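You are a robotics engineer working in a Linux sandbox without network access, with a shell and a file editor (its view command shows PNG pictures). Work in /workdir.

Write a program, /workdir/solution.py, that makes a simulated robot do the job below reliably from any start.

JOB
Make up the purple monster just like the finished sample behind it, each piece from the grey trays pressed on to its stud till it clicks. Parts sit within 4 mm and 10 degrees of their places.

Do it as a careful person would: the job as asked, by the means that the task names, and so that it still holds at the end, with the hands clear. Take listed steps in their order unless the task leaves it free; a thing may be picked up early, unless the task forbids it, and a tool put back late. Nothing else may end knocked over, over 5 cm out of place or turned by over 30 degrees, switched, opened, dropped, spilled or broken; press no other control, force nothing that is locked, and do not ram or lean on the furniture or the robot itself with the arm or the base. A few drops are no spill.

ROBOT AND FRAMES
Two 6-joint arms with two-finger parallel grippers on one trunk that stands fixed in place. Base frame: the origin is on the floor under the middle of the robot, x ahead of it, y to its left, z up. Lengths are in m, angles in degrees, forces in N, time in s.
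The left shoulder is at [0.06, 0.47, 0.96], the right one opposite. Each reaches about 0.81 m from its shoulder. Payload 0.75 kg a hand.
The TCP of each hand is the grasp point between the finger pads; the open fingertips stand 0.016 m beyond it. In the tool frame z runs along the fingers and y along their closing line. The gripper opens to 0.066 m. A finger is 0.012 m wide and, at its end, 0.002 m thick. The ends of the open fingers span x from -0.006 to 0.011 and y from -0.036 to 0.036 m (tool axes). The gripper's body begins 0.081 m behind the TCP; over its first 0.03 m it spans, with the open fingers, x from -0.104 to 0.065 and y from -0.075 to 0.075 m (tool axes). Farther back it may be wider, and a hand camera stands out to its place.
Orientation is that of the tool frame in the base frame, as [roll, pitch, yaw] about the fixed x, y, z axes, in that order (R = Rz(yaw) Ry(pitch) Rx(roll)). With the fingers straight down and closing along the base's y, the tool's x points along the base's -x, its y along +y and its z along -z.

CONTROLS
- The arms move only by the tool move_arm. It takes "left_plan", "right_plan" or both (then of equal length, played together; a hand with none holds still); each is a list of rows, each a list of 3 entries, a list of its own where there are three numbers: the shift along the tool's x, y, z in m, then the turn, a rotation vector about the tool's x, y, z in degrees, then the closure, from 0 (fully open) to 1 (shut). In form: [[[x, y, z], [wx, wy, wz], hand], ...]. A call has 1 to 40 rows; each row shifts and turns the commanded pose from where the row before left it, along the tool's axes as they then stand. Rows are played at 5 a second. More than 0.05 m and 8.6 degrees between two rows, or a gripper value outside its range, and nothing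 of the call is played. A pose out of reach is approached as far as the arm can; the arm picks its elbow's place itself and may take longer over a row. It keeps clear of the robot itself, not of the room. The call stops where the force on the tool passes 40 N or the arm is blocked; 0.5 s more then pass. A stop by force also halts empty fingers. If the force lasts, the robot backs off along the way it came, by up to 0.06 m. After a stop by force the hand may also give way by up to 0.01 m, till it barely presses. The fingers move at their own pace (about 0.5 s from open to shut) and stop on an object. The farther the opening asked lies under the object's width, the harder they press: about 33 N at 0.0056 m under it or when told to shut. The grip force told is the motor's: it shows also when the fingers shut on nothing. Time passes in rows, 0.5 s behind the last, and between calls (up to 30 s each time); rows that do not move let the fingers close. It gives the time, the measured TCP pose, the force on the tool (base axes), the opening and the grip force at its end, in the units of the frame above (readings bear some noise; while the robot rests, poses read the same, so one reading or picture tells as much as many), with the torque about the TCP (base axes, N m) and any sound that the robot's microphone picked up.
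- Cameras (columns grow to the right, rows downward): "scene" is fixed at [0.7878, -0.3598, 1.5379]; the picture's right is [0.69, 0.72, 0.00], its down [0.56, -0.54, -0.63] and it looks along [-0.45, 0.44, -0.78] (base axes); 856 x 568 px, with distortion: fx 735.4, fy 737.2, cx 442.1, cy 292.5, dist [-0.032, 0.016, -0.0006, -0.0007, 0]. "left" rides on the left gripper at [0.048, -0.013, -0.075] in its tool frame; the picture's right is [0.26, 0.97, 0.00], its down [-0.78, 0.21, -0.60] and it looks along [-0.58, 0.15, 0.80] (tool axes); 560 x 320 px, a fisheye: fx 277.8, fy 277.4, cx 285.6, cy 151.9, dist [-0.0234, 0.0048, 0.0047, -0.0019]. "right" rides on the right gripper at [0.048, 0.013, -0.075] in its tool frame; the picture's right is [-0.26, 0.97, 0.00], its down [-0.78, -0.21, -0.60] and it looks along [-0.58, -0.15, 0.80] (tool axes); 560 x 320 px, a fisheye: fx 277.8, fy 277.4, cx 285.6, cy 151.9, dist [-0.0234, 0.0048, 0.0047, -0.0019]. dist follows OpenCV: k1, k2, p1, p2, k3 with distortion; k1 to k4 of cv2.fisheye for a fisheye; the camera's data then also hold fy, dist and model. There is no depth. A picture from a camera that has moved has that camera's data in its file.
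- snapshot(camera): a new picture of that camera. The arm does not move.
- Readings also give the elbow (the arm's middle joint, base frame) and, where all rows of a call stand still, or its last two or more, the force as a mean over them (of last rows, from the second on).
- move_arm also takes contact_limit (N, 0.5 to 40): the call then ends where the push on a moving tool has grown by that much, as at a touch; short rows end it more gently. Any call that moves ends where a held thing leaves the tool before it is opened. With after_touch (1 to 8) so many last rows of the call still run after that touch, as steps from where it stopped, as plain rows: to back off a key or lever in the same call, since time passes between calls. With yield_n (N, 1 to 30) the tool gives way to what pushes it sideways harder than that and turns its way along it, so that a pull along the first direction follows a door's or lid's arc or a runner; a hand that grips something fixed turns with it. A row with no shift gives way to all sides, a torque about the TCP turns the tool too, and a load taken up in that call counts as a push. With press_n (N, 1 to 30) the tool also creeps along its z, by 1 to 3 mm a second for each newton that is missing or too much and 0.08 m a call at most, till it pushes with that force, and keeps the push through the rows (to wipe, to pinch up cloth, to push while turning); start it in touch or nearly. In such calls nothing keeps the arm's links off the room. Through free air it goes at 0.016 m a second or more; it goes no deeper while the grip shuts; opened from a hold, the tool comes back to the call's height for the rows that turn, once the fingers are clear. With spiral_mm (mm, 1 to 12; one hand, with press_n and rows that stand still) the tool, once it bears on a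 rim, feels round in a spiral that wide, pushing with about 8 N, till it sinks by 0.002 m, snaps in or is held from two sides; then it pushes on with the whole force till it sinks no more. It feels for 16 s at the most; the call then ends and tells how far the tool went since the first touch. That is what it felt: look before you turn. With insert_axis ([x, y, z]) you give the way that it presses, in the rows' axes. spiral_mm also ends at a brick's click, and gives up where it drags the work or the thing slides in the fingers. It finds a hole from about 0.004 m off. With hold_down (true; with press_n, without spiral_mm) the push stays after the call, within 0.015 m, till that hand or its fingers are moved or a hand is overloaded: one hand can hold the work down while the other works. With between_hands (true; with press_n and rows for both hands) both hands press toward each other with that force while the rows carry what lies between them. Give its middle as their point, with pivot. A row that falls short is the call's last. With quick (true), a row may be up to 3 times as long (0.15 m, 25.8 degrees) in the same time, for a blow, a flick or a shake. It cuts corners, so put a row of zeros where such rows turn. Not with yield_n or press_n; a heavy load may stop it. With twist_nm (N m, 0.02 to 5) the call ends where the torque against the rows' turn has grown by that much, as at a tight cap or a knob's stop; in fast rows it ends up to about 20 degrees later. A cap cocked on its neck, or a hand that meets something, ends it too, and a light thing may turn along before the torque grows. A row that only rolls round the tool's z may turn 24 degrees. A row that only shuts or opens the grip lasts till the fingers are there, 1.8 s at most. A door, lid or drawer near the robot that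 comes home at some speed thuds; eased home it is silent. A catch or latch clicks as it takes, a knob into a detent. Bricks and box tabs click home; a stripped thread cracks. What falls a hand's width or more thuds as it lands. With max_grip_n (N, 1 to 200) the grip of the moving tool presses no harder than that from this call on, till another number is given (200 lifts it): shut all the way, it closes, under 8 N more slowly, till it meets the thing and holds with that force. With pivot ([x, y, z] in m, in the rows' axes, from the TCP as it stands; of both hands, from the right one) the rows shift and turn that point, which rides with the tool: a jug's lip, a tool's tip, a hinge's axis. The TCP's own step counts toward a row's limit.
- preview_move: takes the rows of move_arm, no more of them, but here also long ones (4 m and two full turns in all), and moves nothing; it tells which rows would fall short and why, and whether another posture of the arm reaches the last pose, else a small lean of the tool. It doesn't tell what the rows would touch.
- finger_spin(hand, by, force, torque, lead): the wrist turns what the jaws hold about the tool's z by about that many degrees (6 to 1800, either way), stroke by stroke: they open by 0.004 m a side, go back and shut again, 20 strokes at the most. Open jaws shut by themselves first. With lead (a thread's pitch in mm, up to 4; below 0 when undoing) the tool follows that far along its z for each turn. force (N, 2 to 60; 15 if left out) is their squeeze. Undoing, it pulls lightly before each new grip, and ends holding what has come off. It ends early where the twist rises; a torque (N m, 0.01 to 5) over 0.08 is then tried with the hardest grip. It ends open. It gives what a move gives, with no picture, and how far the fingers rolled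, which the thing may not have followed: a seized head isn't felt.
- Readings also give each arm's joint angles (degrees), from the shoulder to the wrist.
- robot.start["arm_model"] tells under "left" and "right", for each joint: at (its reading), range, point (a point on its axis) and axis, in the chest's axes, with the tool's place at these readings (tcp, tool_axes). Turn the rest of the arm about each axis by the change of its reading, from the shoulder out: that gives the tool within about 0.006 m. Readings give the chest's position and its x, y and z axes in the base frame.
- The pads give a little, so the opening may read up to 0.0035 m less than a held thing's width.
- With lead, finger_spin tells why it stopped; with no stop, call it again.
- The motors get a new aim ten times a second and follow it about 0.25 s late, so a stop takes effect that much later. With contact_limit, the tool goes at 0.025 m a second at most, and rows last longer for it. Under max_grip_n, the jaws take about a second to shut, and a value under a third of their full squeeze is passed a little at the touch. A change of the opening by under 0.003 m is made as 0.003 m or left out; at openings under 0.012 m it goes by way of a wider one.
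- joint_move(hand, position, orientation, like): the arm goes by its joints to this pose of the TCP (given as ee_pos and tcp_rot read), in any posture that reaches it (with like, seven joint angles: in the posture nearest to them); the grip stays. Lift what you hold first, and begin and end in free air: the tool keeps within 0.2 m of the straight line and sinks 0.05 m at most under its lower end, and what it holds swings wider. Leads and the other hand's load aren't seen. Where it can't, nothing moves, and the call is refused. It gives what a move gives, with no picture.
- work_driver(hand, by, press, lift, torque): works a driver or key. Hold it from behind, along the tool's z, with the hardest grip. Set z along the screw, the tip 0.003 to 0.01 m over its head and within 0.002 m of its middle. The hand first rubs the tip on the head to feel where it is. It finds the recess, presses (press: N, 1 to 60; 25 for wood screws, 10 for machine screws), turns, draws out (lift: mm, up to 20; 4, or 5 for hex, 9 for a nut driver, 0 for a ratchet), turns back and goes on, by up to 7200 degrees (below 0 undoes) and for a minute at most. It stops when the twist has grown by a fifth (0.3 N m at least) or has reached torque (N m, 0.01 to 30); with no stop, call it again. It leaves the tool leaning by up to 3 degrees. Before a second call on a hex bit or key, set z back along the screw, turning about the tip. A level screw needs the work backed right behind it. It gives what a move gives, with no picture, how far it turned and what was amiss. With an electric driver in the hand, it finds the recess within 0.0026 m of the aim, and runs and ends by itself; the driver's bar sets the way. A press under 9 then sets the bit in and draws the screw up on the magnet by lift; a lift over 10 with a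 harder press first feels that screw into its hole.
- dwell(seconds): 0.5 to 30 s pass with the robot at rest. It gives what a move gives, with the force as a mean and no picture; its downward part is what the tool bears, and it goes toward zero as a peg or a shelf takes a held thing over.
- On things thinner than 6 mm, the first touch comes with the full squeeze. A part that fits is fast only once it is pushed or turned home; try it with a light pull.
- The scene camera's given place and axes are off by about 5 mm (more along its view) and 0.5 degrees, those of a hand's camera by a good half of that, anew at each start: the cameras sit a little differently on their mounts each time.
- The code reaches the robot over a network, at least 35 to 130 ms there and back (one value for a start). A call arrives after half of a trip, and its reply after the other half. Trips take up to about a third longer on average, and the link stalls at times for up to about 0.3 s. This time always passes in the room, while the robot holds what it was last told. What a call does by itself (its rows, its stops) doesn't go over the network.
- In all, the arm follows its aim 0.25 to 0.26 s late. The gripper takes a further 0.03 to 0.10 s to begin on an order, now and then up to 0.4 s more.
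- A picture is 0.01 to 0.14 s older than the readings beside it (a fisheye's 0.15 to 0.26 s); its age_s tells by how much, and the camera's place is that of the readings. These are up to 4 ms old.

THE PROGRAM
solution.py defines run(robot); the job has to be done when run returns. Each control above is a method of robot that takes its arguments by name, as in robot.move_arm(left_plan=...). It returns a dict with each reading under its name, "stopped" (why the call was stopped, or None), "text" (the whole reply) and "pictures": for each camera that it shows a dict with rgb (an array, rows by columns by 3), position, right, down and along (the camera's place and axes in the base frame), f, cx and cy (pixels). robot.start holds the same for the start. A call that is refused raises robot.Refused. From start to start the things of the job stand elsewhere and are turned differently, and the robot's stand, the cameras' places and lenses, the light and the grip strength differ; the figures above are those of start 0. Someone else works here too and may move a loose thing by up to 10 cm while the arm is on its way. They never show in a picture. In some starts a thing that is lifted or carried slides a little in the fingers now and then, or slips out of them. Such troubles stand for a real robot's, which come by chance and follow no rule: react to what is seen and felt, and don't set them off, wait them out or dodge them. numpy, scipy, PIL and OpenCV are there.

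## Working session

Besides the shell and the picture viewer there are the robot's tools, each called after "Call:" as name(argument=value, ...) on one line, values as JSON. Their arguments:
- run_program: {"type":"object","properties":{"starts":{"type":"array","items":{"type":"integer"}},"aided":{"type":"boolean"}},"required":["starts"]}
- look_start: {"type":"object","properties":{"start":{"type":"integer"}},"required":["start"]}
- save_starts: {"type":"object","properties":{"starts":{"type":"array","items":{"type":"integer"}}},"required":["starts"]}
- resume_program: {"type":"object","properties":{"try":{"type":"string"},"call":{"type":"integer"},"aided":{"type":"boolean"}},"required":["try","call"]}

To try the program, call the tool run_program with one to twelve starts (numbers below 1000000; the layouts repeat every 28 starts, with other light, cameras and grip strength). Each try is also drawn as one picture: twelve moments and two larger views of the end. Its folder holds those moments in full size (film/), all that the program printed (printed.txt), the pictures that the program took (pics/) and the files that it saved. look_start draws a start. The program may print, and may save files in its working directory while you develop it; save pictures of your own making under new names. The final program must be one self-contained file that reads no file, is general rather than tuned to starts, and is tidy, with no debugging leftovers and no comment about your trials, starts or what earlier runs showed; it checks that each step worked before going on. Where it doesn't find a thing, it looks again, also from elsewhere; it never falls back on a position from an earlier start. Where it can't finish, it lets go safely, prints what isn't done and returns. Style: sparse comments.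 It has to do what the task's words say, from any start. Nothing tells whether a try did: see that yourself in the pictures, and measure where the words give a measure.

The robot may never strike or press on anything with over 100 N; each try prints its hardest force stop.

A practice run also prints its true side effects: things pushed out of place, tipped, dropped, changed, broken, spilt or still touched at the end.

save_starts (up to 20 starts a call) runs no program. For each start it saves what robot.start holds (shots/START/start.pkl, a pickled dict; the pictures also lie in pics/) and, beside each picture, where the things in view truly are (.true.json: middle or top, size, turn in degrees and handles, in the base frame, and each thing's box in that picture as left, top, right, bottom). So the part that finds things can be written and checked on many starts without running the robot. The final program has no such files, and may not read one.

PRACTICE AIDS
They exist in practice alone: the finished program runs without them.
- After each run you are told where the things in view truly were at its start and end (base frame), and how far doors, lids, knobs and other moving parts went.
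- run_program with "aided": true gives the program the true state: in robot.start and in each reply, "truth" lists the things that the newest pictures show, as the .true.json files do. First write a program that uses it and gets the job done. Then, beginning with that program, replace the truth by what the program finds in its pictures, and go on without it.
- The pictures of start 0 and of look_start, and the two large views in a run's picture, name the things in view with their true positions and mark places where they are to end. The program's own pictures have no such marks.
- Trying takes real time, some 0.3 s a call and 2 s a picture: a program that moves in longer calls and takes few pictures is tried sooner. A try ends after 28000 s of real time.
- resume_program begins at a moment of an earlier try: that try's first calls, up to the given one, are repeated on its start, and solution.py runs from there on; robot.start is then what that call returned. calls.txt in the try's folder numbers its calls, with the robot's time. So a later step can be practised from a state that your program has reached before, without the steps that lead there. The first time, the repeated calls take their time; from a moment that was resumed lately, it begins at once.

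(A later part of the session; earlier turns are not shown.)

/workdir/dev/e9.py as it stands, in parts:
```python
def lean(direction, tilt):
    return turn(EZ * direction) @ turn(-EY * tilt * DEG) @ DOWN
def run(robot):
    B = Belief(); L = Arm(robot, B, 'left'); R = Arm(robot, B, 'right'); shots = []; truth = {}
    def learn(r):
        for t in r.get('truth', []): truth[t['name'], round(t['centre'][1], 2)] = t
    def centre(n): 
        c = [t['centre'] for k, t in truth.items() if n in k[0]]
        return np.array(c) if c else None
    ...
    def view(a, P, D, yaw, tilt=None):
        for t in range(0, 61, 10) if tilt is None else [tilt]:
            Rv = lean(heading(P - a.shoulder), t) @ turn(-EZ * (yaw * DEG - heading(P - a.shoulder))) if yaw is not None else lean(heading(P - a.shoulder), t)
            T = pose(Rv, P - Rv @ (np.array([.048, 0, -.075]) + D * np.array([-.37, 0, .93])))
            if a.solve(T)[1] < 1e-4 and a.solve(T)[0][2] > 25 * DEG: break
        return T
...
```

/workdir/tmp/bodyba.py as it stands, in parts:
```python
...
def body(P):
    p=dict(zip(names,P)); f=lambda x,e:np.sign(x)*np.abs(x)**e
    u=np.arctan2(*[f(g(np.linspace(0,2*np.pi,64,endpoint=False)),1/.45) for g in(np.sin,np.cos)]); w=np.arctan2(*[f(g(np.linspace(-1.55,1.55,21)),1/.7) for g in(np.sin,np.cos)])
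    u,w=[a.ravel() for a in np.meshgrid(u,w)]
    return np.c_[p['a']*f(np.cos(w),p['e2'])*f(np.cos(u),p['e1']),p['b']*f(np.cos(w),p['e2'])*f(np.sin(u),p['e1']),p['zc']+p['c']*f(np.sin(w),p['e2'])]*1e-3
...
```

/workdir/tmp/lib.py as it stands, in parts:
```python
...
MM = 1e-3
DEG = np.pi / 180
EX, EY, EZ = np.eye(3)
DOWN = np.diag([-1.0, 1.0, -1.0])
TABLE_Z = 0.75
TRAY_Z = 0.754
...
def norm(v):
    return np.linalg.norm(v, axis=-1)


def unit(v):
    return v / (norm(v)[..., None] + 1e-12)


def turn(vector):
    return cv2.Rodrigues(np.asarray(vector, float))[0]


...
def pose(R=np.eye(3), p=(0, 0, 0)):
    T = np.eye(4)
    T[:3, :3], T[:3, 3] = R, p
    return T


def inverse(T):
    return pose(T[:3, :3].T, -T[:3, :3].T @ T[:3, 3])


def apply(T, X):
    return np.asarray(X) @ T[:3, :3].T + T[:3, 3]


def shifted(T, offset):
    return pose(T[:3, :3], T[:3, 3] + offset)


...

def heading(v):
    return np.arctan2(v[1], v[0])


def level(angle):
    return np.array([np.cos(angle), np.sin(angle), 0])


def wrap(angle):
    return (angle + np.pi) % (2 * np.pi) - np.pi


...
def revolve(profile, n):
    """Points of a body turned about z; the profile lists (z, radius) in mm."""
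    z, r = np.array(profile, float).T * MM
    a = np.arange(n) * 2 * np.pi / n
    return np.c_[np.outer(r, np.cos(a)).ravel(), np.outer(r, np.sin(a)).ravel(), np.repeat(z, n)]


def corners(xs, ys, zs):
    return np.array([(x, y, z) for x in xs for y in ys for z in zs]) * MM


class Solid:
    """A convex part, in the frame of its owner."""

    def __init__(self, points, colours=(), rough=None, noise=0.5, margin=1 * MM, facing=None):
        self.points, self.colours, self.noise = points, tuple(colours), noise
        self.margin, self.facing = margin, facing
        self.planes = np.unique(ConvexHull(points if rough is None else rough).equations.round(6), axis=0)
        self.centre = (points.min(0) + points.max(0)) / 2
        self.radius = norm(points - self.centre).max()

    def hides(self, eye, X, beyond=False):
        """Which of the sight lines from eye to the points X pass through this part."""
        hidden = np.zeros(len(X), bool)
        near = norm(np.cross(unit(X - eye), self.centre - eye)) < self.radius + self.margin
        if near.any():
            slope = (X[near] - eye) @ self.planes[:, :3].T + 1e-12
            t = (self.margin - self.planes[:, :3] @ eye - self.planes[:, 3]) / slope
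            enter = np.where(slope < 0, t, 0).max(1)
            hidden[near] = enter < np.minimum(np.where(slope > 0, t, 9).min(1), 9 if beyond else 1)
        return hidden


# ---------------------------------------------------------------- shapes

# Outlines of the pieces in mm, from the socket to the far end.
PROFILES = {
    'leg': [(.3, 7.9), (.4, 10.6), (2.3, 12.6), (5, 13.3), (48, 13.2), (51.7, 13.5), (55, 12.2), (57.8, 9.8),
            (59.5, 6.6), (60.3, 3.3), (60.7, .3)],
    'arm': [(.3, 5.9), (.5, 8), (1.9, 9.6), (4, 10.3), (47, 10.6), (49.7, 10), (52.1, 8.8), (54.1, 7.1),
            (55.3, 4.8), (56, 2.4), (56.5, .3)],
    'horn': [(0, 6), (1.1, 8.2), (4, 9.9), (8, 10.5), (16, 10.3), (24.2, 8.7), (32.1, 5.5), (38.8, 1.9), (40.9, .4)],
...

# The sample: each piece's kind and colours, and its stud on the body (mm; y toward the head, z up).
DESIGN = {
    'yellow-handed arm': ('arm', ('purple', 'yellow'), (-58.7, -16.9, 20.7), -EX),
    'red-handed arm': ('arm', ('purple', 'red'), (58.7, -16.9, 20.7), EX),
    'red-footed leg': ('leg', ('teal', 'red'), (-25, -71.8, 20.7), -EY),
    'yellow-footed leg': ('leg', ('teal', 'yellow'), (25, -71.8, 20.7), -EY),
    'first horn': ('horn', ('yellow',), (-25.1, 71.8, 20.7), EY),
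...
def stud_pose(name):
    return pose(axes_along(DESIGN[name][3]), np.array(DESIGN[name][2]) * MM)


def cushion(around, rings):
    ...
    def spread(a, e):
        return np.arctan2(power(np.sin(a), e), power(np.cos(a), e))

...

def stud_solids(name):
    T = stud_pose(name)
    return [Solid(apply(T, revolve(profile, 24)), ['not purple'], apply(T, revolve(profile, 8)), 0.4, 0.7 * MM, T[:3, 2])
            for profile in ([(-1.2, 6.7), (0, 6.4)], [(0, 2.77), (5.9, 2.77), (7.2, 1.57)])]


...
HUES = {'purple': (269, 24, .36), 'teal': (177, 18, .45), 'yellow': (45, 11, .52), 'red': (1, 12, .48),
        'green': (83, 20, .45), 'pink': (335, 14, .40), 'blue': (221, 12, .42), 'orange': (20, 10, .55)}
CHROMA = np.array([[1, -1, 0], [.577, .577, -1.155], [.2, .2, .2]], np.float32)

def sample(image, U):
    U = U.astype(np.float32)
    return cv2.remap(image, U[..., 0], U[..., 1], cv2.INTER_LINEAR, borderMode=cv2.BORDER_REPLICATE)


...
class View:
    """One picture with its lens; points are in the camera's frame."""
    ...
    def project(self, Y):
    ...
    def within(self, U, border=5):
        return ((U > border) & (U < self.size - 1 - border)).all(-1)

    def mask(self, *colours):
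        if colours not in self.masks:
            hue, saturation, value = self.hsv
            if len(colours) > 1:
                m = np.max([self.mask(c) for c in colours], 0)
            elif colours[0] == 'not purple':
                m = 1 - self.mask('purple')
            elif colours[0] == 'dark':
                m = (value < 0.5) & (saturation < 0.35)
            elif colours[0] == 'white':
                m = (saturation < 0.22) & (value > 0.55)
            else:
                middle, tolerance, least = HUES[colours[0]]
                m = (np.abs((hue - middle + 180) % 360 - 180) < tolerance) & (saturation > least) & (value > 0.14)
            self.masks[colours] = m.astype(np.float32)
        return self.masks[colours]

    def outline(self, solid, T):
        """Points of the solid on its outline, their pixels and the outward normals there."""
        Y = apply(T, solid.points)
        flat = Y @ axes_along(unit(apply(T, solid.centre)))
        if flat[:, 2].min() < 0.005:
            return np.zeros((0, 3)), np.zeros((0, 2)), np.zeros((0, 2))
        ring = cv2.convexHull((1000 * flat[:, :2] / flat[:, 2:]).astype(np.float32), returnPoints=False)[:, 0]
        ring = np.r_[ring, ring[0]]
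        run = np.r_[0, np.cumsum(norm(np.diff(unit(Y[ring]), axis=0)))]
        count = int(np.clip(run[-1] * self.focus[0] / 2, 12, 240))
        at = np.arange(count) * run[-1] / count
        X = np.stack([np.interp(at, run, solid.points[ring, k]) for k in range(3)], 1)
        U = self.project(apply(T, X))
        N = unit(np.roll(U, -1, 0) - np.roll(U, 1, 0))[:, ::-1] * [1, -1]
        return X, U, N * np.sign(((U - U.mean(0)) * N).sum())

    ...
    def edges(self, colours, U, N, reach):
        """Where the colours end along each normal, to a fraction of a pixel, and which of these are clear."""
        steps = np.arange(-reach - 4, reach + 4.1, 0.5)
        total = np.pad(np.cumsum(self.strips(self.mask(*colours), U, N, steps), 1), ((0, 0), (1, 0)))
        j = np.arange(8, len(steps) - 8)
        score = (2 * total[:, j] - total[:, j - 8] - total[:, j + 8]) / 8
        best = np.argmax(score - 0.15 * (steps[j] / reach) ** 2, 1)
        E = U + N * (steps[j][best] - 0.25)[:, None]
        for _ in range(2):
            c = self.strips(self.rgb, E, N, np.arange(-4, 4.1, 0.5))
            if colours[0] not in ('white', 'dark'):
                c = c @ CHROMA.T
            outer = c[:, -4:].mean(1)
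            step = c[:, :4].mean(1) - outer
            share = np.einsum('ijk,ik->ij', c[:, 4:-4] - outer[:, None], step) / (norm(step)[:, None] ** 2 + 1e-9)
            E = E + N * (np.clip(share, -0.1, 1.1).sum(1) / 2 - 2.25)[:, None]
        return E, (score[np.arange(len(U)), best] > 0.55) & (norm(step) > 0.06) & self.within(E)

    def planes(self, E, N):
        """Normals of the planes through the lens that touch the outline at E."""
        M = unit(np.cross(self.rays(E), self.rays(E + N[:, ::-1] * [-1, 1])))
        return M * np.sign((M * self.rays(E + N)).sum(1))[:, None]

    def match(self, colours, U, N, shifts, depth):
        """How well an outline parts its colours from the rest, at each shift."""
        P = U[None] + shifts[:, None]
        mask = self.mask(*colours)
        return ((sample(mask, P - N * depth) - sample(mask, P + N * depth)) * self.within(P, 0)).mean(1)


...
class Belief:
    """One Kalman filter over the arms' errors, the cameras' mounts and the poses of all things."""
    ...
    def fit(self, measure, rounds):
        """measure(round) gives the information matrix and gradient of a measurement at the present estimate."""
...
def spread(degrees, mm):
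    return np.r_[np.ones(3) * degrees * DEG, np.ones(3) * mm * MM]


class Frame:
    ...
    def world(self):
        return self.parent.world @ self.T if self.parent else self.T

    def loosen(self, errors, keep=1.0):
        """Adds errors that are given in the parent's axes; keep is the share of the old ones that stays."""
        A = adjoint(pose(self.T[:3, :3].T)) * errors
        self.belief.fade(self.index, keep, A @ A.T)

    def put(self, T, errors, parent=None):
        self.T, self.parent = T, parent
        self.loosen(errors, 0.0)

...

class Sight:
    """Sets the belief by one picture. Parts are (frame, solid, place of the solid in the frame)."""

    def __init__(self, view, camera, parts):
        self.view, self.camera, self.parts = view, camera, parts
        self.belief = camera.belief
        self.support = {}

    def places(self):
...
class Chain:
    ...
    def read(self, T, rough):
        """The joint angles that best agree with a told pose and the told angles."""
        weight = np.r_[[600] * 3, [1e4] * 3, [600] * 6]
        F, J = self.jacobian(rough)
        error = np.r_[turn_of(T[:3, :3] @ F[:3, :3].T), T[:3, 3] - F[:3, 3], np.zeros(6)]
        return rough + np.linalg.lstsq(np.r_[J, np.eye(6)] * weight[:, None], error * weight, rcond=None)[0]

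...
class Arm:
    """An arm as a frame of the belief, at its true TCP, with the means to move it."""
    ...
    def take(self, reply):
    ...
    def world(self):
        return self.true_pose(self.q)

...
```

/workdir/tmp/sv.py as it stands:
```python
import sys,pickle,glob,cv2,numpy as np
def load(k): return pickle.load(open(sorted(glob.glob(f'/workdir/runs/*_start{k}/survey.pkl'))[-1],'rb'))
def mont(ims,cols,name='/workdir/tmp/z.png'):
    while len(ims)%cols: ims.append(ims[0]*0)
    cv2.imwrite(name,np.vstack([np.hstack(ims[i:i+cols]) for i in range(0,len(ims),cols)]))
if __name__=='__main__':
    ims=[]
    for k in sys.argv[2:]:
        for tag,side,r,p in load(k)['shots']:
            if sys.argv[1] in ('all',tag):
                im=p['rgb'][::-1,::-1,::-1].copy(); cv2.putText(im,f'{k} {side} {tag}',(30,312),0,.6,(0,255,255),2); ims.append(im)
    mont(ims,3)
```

View /workdir/tmp/z.png

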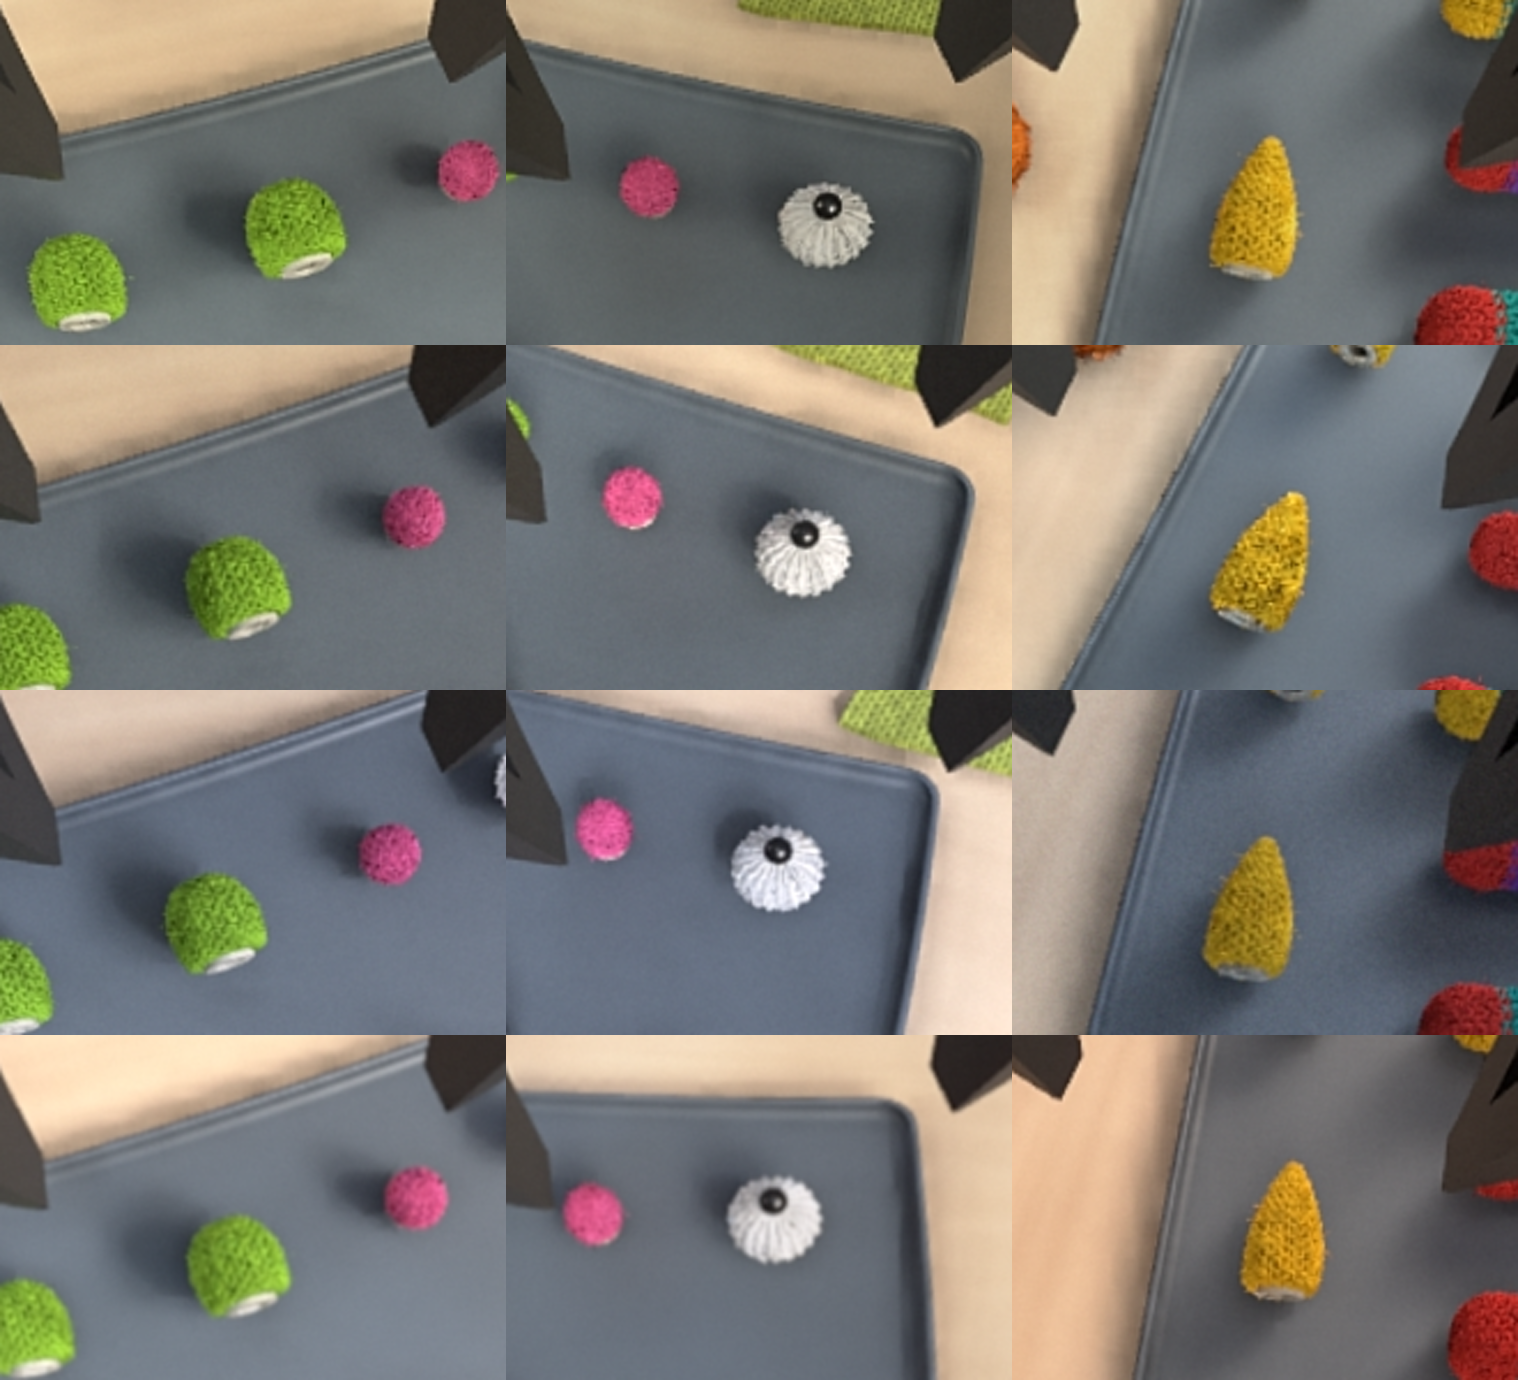

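```bash
cd /workdir; mkdir -p old; cp -r src old/src1; python - <<'EOF'
s=open('src/a_geometry.py').read()
s=s.replace('''    def __init__(self, points, colours=(), rough=None, noise=0.5, margin=1 * MM, facing=None):
        self.points, self.colours, self.noise = points, tuple(colours), noise
        self.margin, self.facing = margin, facing
''','''    def __init__(self, points, colours=(), rough=None, noise=0.5, facing=None):
        self.points, self.colours, self.noise, self.facing = points, tuple(colours), noise, facing
''')
s=s.replace('"""A convex part, in the frame of its owner."""','"""A convex part, in the frame of its owner; one with a facing is a small mark, seen only from that side."""')
s=s.replace("def hides(self, eye, X, beyond=False):","def hides(self, eye, X, margin, beyond=False):").replace("self.radius + self.margin","self.radius + margin").replace("t = (self.margin - ","t = (margin - ")
s=s.replace('''

# ---------------------------------------------------------------- shapes''','''
    def faces(self, toward):
        return self.facing is None or toward @ self.facing > (-0.1 if self.colours == ('black',) else 0.25)

    def outside(self, X):
        return (X @ self.planes[:, :3].T + self.planes[:, 3]).max(-1)


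# ---------------------------------------------------------------- shapes''')
s=s.replace('''def heading(v):''','''def lean(direction, tilt):
    """The hand with its fingers tilted from straight down toward a direction, which its camera looks along too."""
    return turn(EZ * direction) @ turn(-EY * tilt) @ DOWN


def heading(v):''')
i=s.index("def stud_solids"); 
s=s[:i]+'''def turned(profile, colours, T=np.eye(4), **options):
    return Solid(apply(T, revolve(profile, 32)), colours, apply(T, revolve(profile, 10)), **options)


def stud_solids(name):
    T = stud_pose(name)
    return [turned(profile, ['not purple'], T, noise=0.4, facing=T[:3, 2])
            for profile in ([(-1.2, 6.7), (0, 6.4)], [(0, 2.77), (5.9, 2.77), (7.2, 1.57)])]


def piece_solids(kind, colours, T=np.eye(4)):
    profile = PROFILES[kind]
    if kind in CUFFS:
        cuff = [(CUFFS[kind], np.interp(CUFFS[kind], *np.array(profile).T))]
        return [turned([p for p in profile if p < cuff[0]] + cuff, colours[:1], T),
                turned(cuff + [p for p in profile if p > cuff[0]], colours[1:], T, noise=0.7)]
    return [turned(profile, colours, T, noise=0.8 if kind in PUPILS else 0.5)]


def piece_marks(kind):
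    marks = [turned([(RING[0], RING[1]), (RING[0] + 0.6, RING[1])], ['white'], noise=0.6, facing=-EZ)]
    if kind in PUPILS:
        z, r = PUPILS[kind]
        marks.append(turned([(z + r * np.sin(a), r * np.cos(a)) for a in np.linspace(-0.6, 1.5, 7)], ['black'], facing=EZ))
    return marks


def finger_solids(side):
    """One finger with its carriage, measured from the middle of its pad's face."""
    blade = np.r_[corners((-2, 7.85), (.1, 2.4), [16.9]), corners((-23.7, 20.7), (6, 27.8), [-45])]
    carriage = corners((-28, 22), (4, 50), (-42, -85))
    return [Solid(blade * [1, side, 1], ['dark'], noise=0.4), Solid(carriage * [1, side, 1])]


def tray_solid():
    bend = [np.sign(level(a)) * [118, 78, 0] + 12 * level(a) for a in (np.arange(24) + 0.5) * 15 * DEG]
    return Solid(np.r_[np.array(bend) + 10 * EZ, np.array(bend) * [0.985, 0.98, 1]] * MM, ['grey'], noise=2.0)


CUSHION = Solid(cushion(64, 21), ['purple'], cushion(24, 9), noise=1.0)
FINGERS = {side: finger_solids(side) for side in (-1, 1)}
HOUSING = [Solid(corners((-30, 30), (-75, 75), (-78, -135))),
           Solid(np.r_[corners((-104, 65), (-40, 40), [-72]), corners((-150, 65), (-40, 40), (-110, -170))]),
           Solid(corners((-45, 45), (-45, 45), (-130, -260)))]
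'''
s=s.replace("# The sample:","""CUFFS = {'leg': 43, 'arm': 40}
PUPILS = {'big eye': (22, 3.6), 'small eye': (19.6, 3.4)}
RING = (-0.3, 6.7)

# The sample:""")
open('src/a_geometry.py','w').write(s)

s=open('src/b_vision.py').read()
i=s.index("    def mask("); j=s.index("    def outline(")
s=s[:i]+'''    def mask(self, *colours):
        """Where the colours are; for white and black a brightness, in which a step of 1 is a clear edge."""
        if colours not in self.masks:
            hue, saturation, value = self.hsv
            if len(colours) > 1:
                m = np.max([self.mask(c) for c in colours], 0)
            elif colours[0] == 'not purple':
                m = 1 - self.mask('purple')
            elif colours[0] == 'dark':
                m = (value < 0.5) & (saturation < 0.35)
            elif colours[0] == 'white':
                m = np.log(np.maximum(value * (1 - 1.7 * saturation), 0) + 0.12) / 0.45
            elif colours[0] == 'black':
                m = -np.log(value + 0.05) / 0.6
            elif colours[0] == 'grey':
                red, _, blue = cv2.split(self.rgb)
                m = (red < 0.7 * np.percentile(red, 88)) & (red < 1.12 * blue) & (saturation < 0.5)
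            else:
                middle, tolerance, least = HUES[colours[0]]
                m = (np.abs((hue - middle + 180) % 360 - 180) < tolerance) & (saturation > least) & (value > 0.14)
            self.masks[colours] = m.astype(np.float32)
        return self.masks[colours]

'''+s[j:]
s=s.replace("best = np.argmax(score - 0.15 * (steps[j] / reach) ** 2, 1)","best = np.argmax(score / np.maximum(score.max(1), 1)[:, None] - 0.15 * (steps[j] / reach) ** 2, 1)")
s=s.replace("if colours[0] not in ('white', 'dark'):","if colours[0] not in ('white', 'black', 'grey', 'dark'):")
s=s.replace("        return ((sample(mask, P - N * depth) - sample(mask, P + N * depth)) * self.within(P, 0)).mean(1)",
"        return (np.clip(sample(mask, P - N * depth) - sample(mask, P + N * depth), -1, 1) * self.within(P, 0)).mean(1)")
s=s.replace("'blue': (221, 12, .42)","'blue': (221, 12, .48)")
open('src/b_vision.py','w').write(s)

s=open('src/c_belief.py').read()
i=s.index("class Sight:")
open('src/c_belief.py','w').write(s[:i].rstrip()+'\n')
EOF
cat > src/e_things.py <<'EOF'


# ---------------------------------------------------------------- things

def spheres(points, radius):
    return np.c_[np.reshape(points, (-1, 3)), np.broadcast_to(radius, len(points))]


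def moved(T, balls):
    return np.c_[apply(T, balls[:, :3]), balls[:, 3]]


def piece_spheres(kind):
    z, r = np.array(PROFILES[kind]).T * MM
    along = np.linspace(min(r.max(), z[-1] / 2), max(z[-1] - 0.8 * r.max(), z[-1] / 2), int(z[-1] / 0.009))
    return spheres(np.outer(along, EZ), np.minimum(np.interp(along, z, r) + 1 * MM, r.max()))


def body_spheres():
    pins = [apply(stud_pose(name), EZ * 4 * MM) for name in DESIGN]
    return np.r_[spheres(corners(np.linspace(-38, 38, 6), np.linspace(-52, 52, 7), [21]), 22 * MM), spheres(pins, 4 * MM)]


def headings(count, span=2 * np.pi):
    return [turn(EZ * a) for a in np.arange(count) * span / count]


class Thing(Frame):
    """Something on the table: solids to see it by, and spheres to keep clear of."""
    cell, enough, mark_weight = 3 * MM, 0.6, 0.35

    def __init__(self, belief, name, solids, balls, anchor):
        super().__init__(belief, pose(), np.zeros(6))
        self.name, self.solids, self.balls, self.anchor = name, solids, balls, np.array(anchor, float)
        self.pattern = solids
        self.known = False

    @property
    def middle(self):
        return apply(self.world, self.anchor)

    def height(self, R):
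        """How high the anchor is over the ground when the thing is turned by R."""
        return self.anchor[2]

    def doubt(self, degrees, mm):
        """Allows for the thing having slid on the table."""
        self.loosen(spread(degrees * EZ, mm * (EX + EY)))

    def found_at(self, T):
        self.put(T, spread(10 * EZ, 50 * (EX + EY)))
        self.known = True


class Body(Thing):
    mark_weight, enough = 0.7, 0.75

    def __init__(self, belief):
        studs = [solid for name in DESIGN for solid in stud_solids(name)]
        super().__init__(belief, 'body', [CUSHION] + studs, body_spheres(), EZ * 44 * MM)
        self.pattern = [CUSHION] + [solid for solid in studs[::2] if solid.facing[2]]
        self.postures = headings(60)


class Tray(Thing):
    cell, enough = 5 * MM, 0.62
    HALF = np.array([0.13, 0.09])

    def __init__(self, belief):
        rim = np.r_[corners(np.linspace(-126, 126, 32), (-86, 86), [6]), corners((-126, 126), np.linspace(-80, 80, 21), [6])]
        super().__init__(belief, 'tray', [tray_solid()], spheres(rim, 4.5 * MM), EZ * 8 * MM)
        self.postures = headings(45, np.pi)

    def beyond(self, X):
        """How far points lie outside the tray's outline, seen from above."""
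        over = np.abs(apply(inverse(self.world), X)[..., :2]) - self.HALF
        return norm(np.maximum(over, 0)) + np.minimum(over.max(-1), 0)


class Sample(Thing):
    """The finished monster on its stand; x points away from its face."""
    MONSTER = pose(turn(-EZ * 90 * DEG) @ turn(EX * 78 * DEG), [0.045, 0, 0.145])

    def __init__(self, belief):
        either = {'arm': ('purple', 'red', 'yellow'), 'leg': ('teal', 'red', 'yellow')}
        solids, balls = {}, [moved(self.MONSTER, body_spheres())]
        for name, (kind, colours, _, _) in DESIGN.items():
            T = self.MONSTER @ stud_pose(name)
            solids[name] = piece_solids(kind, either.get(kind, ('blue', 'orange') if kind == 'button' else colours), T)
            balls.append(moved(T, piece_spheres(kind)))
        stand = np.r_[corners(np.linspace(-15, 75, 5), np.linspace(-50, 50, 5), [8]), corners([75], [0], range(30, 200, 25))]
        legs = solids['red-footed leg'] + solids['yellow-footed leg']
        trunk = Solid(apply(self.MONSTER, CUSHION.points), ['purple'], apply(self.MONSTER, cushion(24, 9)), noise=2.0)
        super().__init__(belief, 'sample', sum(solids.values(), [trunk]), np.concatenate(balls + [spheres(stand, 15 * MM)]),
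                         (legs[0].centre + legs[2].centre) / 2)
        self.pattern = legs
        self.postures = [turn(EZ * a * DEG) for a in range(-45, 46, 15)]


class Piece(Thing):
    """A loose piece; its origin is the mouth of its socket and z its axis."""
    cell = 1.5 * MM
    GRIPS = {'leg': 22, 'arm': 22, 'horn': 12, 'ear': 12, 'big eye': 11.5, 'small eye': 10.5, 'nose': 8.5, 'button': 8}

    def __init__(self, belief, name):
        self.kind, self.colours, _, axis = DESIGN[name]
        z, r = np.array(PROFILES[self.kind]).T * MM
        super().__init__(belief, name, piece_solids(self.kind, self.colours) + piece_marks(self.kind),
                         piece_spheres(self.kind), EZ * z[-1] / 2)
        self.on_top, self.width = bool(axis[2]), 2 * r.max()
        self.grip_point = EZ * self.GRIPS[self.kind] * MM
        self.stud = stud_pose(name)
        self.postures = [np.eye(3)] if self.on_top else self.tilted(90, 24)
        self.tumbled = self.fixed = False

    @staticmethod
    def tilted(degrees, count):
        return [R @ turn(EY * degrees * DEG) for R in headings(count)]

    def tumble(self):
        """From now on the piece may lie in any way."""
        self.tumbled, self.postures = True, self.tilted(90, 24)
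        if self.kind not in CUFFS:
            self.postures += [np.eye(3)]
        if self.kind == 'button':
            self.postures += self.tilted(180, 1)
        elif self.kind not in ('leg', 'arm', 'horn'):
            self.postures += self.tilted(30, 6) + self.tilted(60, 12) + self.tilted(125, 12)

    def height(self, R):
        return max(((self.anchor - solid.points) @ R[2]).max() for solid in self.solids if solid.facing is None)

    def found_at(self, T):
        tilt = 12 if self.tumbled else 1.5
        self.put(T, spread(np.array([tilt, tilt, 12]), np.array([20, 20, 2 if self.tumbled else 0.6])))
        self.known = True
EOF
cat > src/f_sight.py <<'EOF'


# ---------------------------------------------------------------- sight

class Sight:
    """Sets the belief by one picture. Parts are (frame, solid, place of the solid in the frame)."""

    def __init__(self, view, camera, parts):
        self.view, self.camera, self.parts = view, camera, parts
        self.belief = camera.belief
        self.support = {}

    def places(self):
        lens = inverse(self.camera.world)
        frames = {frame: lens @ frame.world for frame in {part[0] for part in self.parts}}
        self.placed = [frames[frame] @ place for frame, _, place in self.parts]
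        self.centres = np.array([apply(T, part[1].centre) for part, T in zip(self.parts, self.placed)])
        self.radii = np.array([part[1].radius for part in self.parts])
        return self.placed

    def in_sight(self, index):
        """The stretches of a part's outline that the picture should show."""
        (frame, solid, _), T, centre = self.parts[index], self.placed[index], self.centres[index]
        reach = solid.radius / norm(centre) * self.view.focus[0]
        if not solid.faces(-unit(centre) @ T[:3, :3]) or not self.view.within(self.view.project(centre), -reach):
            return np.zeros((0, 3)), np.zeros((0, 2)), np.zeros((0, 2))
        X, U, N = self.view.outline(solid, T)
        Y = apply(T, X)
        ok = self.view.within(U) & (Y[:, 2] > 0.3 * norm(Y))
        if solid.colours == ('dark',):
            ok &= X[:, 2] > -22 * MM
        gaps = norm(np.cross(unit(centre), self.centres)) - solid.radius * norm(self.centres) / norm(centre)
        for k in np.flatnonzero(gaps < self.radii + 0.005):
            owner, other, _ = self.parts[k]
            if k != index and ok.any() and other.colours != ('grey',):
                back = inverse(self.placed[k])
                soft = other is CUSHION or (owner is frame and other.facing is None)
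                blends = other.colours == ('dark',) or other.colours == solid.colours
                ok[ok] = ~other.hides(back[:3, 3], apply(back, Y[ok]), -1.5 * MM if soft else 1 * MM, blends)
        return X[ok], U[ok], N[ok]

    def information(self, frame, X, M, noise, N=None, softness=1e3):
        """The information in points X of a frame that lie on the planes M through the lens."""
        lens, lens_moves = self.linear(self.camera)
        T, moves = self.linear(frame)
        X, M = apply(T, X), M @ lens[:3, :3].T
        scale = self.view.focus[0] / norm(X - lens[:3, 3])
        r = ((X - lens[:3, 3]) * M).sum(1) * scale
        A = np.c_[np.cross(X, M), M] * scale[:, None]
        weight = 1 / (1 + (r / softness) ** 2) / noise ** 2
        if N is not None:
            # An outline may as a whole look a little swollen or shifted.
            weight *= min(1, 60 / len(r))
            A = np.c_[A, 0.6 * noise * N, np.full(len(r), 1.2 * noise)]
        H, g = A.T @ (A * weight[:, None]), A.T @ (weight * r)
        if N is not None:
            K = H[:6, 6:] @ np.linalg.inv(H[6:, 6:] + np.eye(3))
            H, g = H[:6, :6] - K @ H[6:, :6], g[:6] - K @ g[6:]
        J = moves - lens_moves
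        return J.T @ H @ J, J.T @ g, r

    def linear(self, frame):
        if frame not in self.linears:
            self.linears[frame] = frame.linear()
        return self.linears[frame]

    def capture(self, thing):
        """Finds a thing near where it should be; returns how well it shows there, or None if it is out of sight."""
        self.places()
        self.linears = {}
        index = [k for k, (frame, solid, _) in enumerate(self.parts) if frame is thing and solid.facing is None][:2]
        outlines = [(self.parts[k][1], *self.in_sight(k)) for k in index]
        count = sum(len(U) for _, _, U, _ in outlines)
        size = outlines[0][0].radius / norm(self.centres[index[0]]) * self.view.focus[0]
        if count < np.clip(0.7 * size, 9, 50):
            return None
        middle = np.concatenate([X for _, X, _, _ in outlines]).mean(0)
        at = self.view.project(apply(self.placed[index[0]], middle))
        (lens, lens_moves), (world, moves) = self.linear(self.camera), self.linear(thing)
        M = self.view.planes(np.array([at, at]), np.eye(2)) @ lens[:3, :3].T
        point = apply(world, middle)
        A = np.c_[np.cross(point, M), M] @ (moves - lens_moves) * self.view.focus[0] / norm(point - lens[:3, 3])
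        depth = np.clip(0.15 * size, 2, 10)
        S = A @ self.belief.P @ A.T + (1 + 0.3 * depth) ** 2 * np.eye(2)
        span = np.minimum(3.5 * np.sqrt(np.diag(S)) + 2 * depth, 110)
        shifts = np.stack(np.meshgrid(*[np.linspace(-s, s, 2 * int(min(s, 24)) + 1) for s in span]), -1).reshape(-1, 2)
        few = slice(None, None, 1 + count // 70)
        score = sum(self.view.match(solid.colours, U[few], N[few], shifts, depth) * len(U) / count
                    for solid, _, U, N in outlines if len(U))
        surprise = np.einsum('ij,jk,ik->i', shifts, np.linalg.inv(S), shifts)
        best = np.argmax(score - 0.05 * np.log1p(surprise))
        if score[best] > SEEN and (surprise[best] > 8 or np.trace(S) > 30):
            if surprise[best] > 8:
                thing.doubt(6, 8)

            def measure(_):
                self.linears = {}
                return self.information(thing, np.array([middle, middle]), M, 1 + 0.3 * depth)[:2]

            M = self.view.planes(np.array([at, at]) + shifts[best], np.eye(2))
            self.belief.fit(measure, 2)
        return score[best]

    def refine(self, frames):
        """Fits the outlines of these frames; support then holds for each solid how many points were due and fit."""
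        reaches, found = (8, 8, 5, 5, 3, 3), []

        def measure(k):
            if k % 2 == 0:
                self.places()
                found.clear()
                for index, (frame, solid, place) in enumerate(self.parts):
                    if frame in frames and solid.colours:
                        X, U, N = self.in_sight(index)
                        if len(X) >= 4:
                            reach = reaches[k] if solid.facing is None else min(reaches[k], 4)
                            E, ok = self.view.edges(solid.colours, U, N, reach)
                            found.append((frame, solid, apply(place, X[ok]), E[ok], N[ok], len(X)))
            H, g = np.zeros_like(self.belief.P), np.zeros(len(self.belief.P))
            self.support, self.linears = {}, {}
            for frame, solid, X, E, N, due in found:
                self.support[frame, solid] = due, 0
                if len(X) >= max(4, 0.25 * due):
                    dH, dg, r = self.information(frame, X, self.view.planes(E, N), solid.noise, N,
                                                 solid.noise * reaches[k] / 2)
                    H, g = H + dH, g + dg
                    self.support[frame, solid] = due, (np.abs(r) < 1 + solid.noise).sum()
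            return H, g

        self.belief.fit(measure, len(reaches))
        self.found = found

    def ground(self, thing, centre, reach):
        """A level grid of points, their pixels and whether they are in plain sight."""
        offsets = np.arange(-int(reach / thing.cell), int(reach / thing.cell) + 1) * thing.cell
        X = centre + np.stack(np.meshgrid(offsets, offsets, [0]), -1)[:, :, 0]
        Y = apply(inverse(self.camera.world), X)
        U = self.view.project(Y)
        plain = self.view.within(U, 2) & (Y[..., 2] > 0.4 * norm(Y))
        coarse, ok = Y[::2, ::2], plain[::2, ::2].copy()
        for (frame, solid, _), T in zip(self.parts, self.places()):
            if frame is not thing and solid.facing is None and solid is not CUSHION and ok.any():
                if solid.colours != ('grey',) or isinstance(thing, Tray):
                    back = inverse(T)
                    ok[ok] = ~solid.hides(back[:3, 3], apply(back, coarse[ok]), 1.5 * MM, True)
        return X, U, plain & np.kron(ok, np.ones((2, 2), bool))[:len(X), :len(X)]

    def locate(self, thing, centre, reach, allowed=None):
        """Searches a level square for a thing in any of its postures; gives a score and the place of its anchor."""
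        extent = 1.5 * max(norm(solid.centre - thing.anchor) + solid.radius for solid in thing.pattern)
        X, U, plain = self.ground(thing, centre, reach + extent)
        toward = unit(self.camera.world[:3, 3] - centre)
        half = int(extent / thing.cell)
        maps = {}
        for colours in {solid.colours for solid in thing.pattern}:
            m = sample(self.view.mask(*colours), U)
            if colours[0] in ('white', 'black'):
                width = int((0.04 if colours[0] == 'white' else 0.014) / thing.cell)
                m = np.minimum(cv2.morphologyEx(m, cv2.MORPH_TOPHAT, np.ones((width, width), np.uint8)), 1.2)
            maps[colours] = np.where(plain, m, 0.3).astype(np.float32)
        barred = 9.0 * (np.abs(X - centre).max(-1) > reach) + (0 if allowed is None else allowed(X))
        best = -9, None, None
        for R in thing.postures:
            score, kernels = -barred, {}
            seen = [solid for solid in thing.pattern if solid.faces(toward @ R)]
            marks = sum(solid.facing is not None for solid in seen)
            for solid in seen:
                P = (solid.points - thing.anchor) @ R.T
                flat = (P - toward * P[:, 2:] / max(toward[2], 0.3))[:, :2] / thing.cell + half
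                inner = np.zeros((2 * half + 1,) * 2, np.uint8)
                cv2.fillConvexPoly(inner, cv2.convexHull((flat * 16).astype(np.int32)), 1, shift=4)
                band = 2 * int(np.clip(0.25 * np.sqrt(inner.sum() / np.pi), 2, 4)) + 1
                outer = cv2.dilate(inner, cv2.getStructuringElement(cv2.MORPH_ELLIPSE, (band, band))) - inner
                weight = 1 / (len(seen) - marks) if solid.facing is None else thing.mark_weight / marks
                kernel = weight * (inner / max(inner.sum(), 1) - outer / max(outer.sum(), 1))
                kernels[solid.colours] = kernels.get(solid.colours, 0) + kernel
                score = score - 0.15 * weight * (solid.facing is not None)
            for colours, kernel in kernels.items():
                score = score + cv2.filter2D(maps[colours], -1, kernel.astype(np.float32))
            if score.max() > best[0]:
                best = score.max(), R, X.reshape(-1, 3)[score.argmax()]
        return best
EOF
sed -i "s/^CHROMA = /SEEN = 0.42\nCHROMA = /" src/b_vision.py
cat > build.py <<'EOF'
import sys,glob
parts=sorted(glob.glob('/workdir/src/*.py'))+sys.argv[2:]
open(sys.argv[1],'w').write(''.join(open(p).read() for p in parts))
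EOF
cat > dev/dbg.py <<'EOF'

# ---- development helpers
import pickle, time
np.set_printoptions(precision=2, suppress=True, linewidth=200)
def draw(sight, name=None, scale=1.5):
    v = sight.view
    im = cv2.resize((v.rgb[:, :, ::-1] * 255).astype(np.uint8), None, fx=scale, fy=scale)
    sight.places()
    pt = lambda u: tuple(((u + .5) * scale - .5).round().astype(int).tolist())
    for k, (f, s, _) in enumerate(sight.parts):
        if s.colours:
            for u in sight.in_sight(k)[1]: cv2.circle(im, pt(u), 0, (0, 0, 255), -1)
    for f in getattr(sight, 'found', []):
        for u in f[3]: cv2.circle(im, pt(u), 0, (0, 255, 0), -1)
    im = im[::-1, ::-1].copy() if v.fisheye else im
    if name: cv2.imwrite(name, im, [cv2.IMWRITE_JPEG_QUALITY, 92])
    return im
EOF
python build.py tmp/lib.py dev/dbg.py
cat > tmp/t1.py <<'EOF'
from lib import *
from sv import load,mont
import sys
class Fake:
    def __init__(s,d): s.start=d['start']
def setup(k):
    d=load(k); B=Belief(); r=Fake(d); arms={s:Arm(r,B,s) for s in ('left','right')}
    return d,B,arms
def sight(a,view,things): return Sight(view,a.camera,[(f,s,pose()) for f in things if f.known for s in f.solids]+a.parts())
def observe(a,view,things):
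    S=sight(a,view,things); S.refine([a]); seen={}
    for t in things:
        if t.known and norm(t.middle-a.camera.world[:3,3])<.55: seen[t]=S.capture(t)
    S.refine([a]+[t for t,v in seen.items() if v is not None and v>SEEN]); S.seen=seen; return S
def find(a,view,t,things,centre,reach,ground=TABLE_Z,allowed=None):
    S=sight(a,view,things); c=np.r_[centre[:2],ground+t.height(t.postures[0])]
    s1,R,p=S.locate(t,c,reach,allowed)
    if p is None: return 0,0
    s2,R,p=S.locate(t,p,6*t.cell,allowed)
    if s2>t.enough: t.found_at(pose(R,p-R@t.anchor)); observe(a,view,[t])
    return s1,s2
def true(d,n): return [t for t in d['truth'] if n in t['name']]
if __name__=='__main__':
  ims=[]
  for k in map(int,sys.argv[1:]):
    d,B,arms=setup(k); body=Body(B); sm=Sample(B); trays=[Tray(B),Tray(B)]; P=[Piece(B,n) for n in DESIGN]; things=[body,sm]+trays+P
    for tag,side,r,p in d['shots']:
        a=arms[side]; a.take(r); v=View(p); t0=time.time(); note=''
        if tag=='R0': continue
        if tag=='L0': note+=' body %.2f %.2f'%find(a,v,body,things,[.45,.2],.35)
        S=observe(a,v,things)
        if tag=='L0': note+=' sample %.2f %.2f'%find(a,v,sm,things,body.middle+[.2,0,0],.2)
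        if tag in('limb','face'):
            tr=trays[tag=='face']; note+=' tray %.2f %.2f'%find(a,v,tr,things,body.middle+[-.05,.3 if tag=='limb' else -.3,0],.2)
            if tr.known:
                for t in P:
                    if (t.kind in('leg','arm','horn'))==(tag=='limb'): note+=' %s %.2f %.2f'%((t.name[:9],)+find(a,v,t,things,tr.middle,.14,TRAY_Z,lambda X:9.*(tr.beyond(X)>0)))
        if note: S=observe(a,v,things); print(k,tag,note,'%.1fs'%(time.time()-t0))
        miss=[(t.name,round(float(s),2)) for t,s in S.seen.items() if s is not None and s<.55]
        if miss: print('  ',k,tag,'weak',miss)
        ims.append(draw(S,scale=1)); cv2.putText(ims[-1],f'{k} {side} {tag}',(30,312),0,.6,(0,255,255),2)
    tb=true(d,'body')[0]; off=body.world[:2,3]-tb['centre'][:2]; print(' body err',off/MM,wrap(heading(body.world[:3,0])-tb['yaw']*DEG)/DEG,'pieces',np.array([min(norm(t.middle[:2]-off-np.array(x['centre'][:2])) for x in true(d,t.kind if t.kind not in CUFFS else t.name)) if t.known else -1e-3 for t in P]).round(4)/MM)
    for x in true(d,'finished')[:1]: print(' sample',sm.world[:2,3],heading(sm.world[:3,0])/DEG,x['centre'],x['yaw'])
  mont(ims[:12],3)
EOF
cd tmp; python t1.py 0
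```

```text
0 L0  body 1.01 0.98 sample 0.50 0.54 1.5s
0 limb  tray 0.61 0.61 0.5s
0 face  tray 0.69 0.69 first ear 0.96 0.94 second ea 0.94 0.92 blue butt 0.62 0.69 orange bu 0.77 0.80 nose 0.86 0.88 big eye 0.85 0.94 first sma 0.93 1.01 second sm 0.93 1.05 2.1s
 body err [-0.69 11.26] 1.672877512128411 pieces [-1.  -1.  -1.  -1.  -1.  -1.   7.3  6.4  7.6  9.2  8.   9.1  8.6  6.8]
 sample [0. 0.] 0.0 [0.67, 0.256, 0.887] -90.0
```

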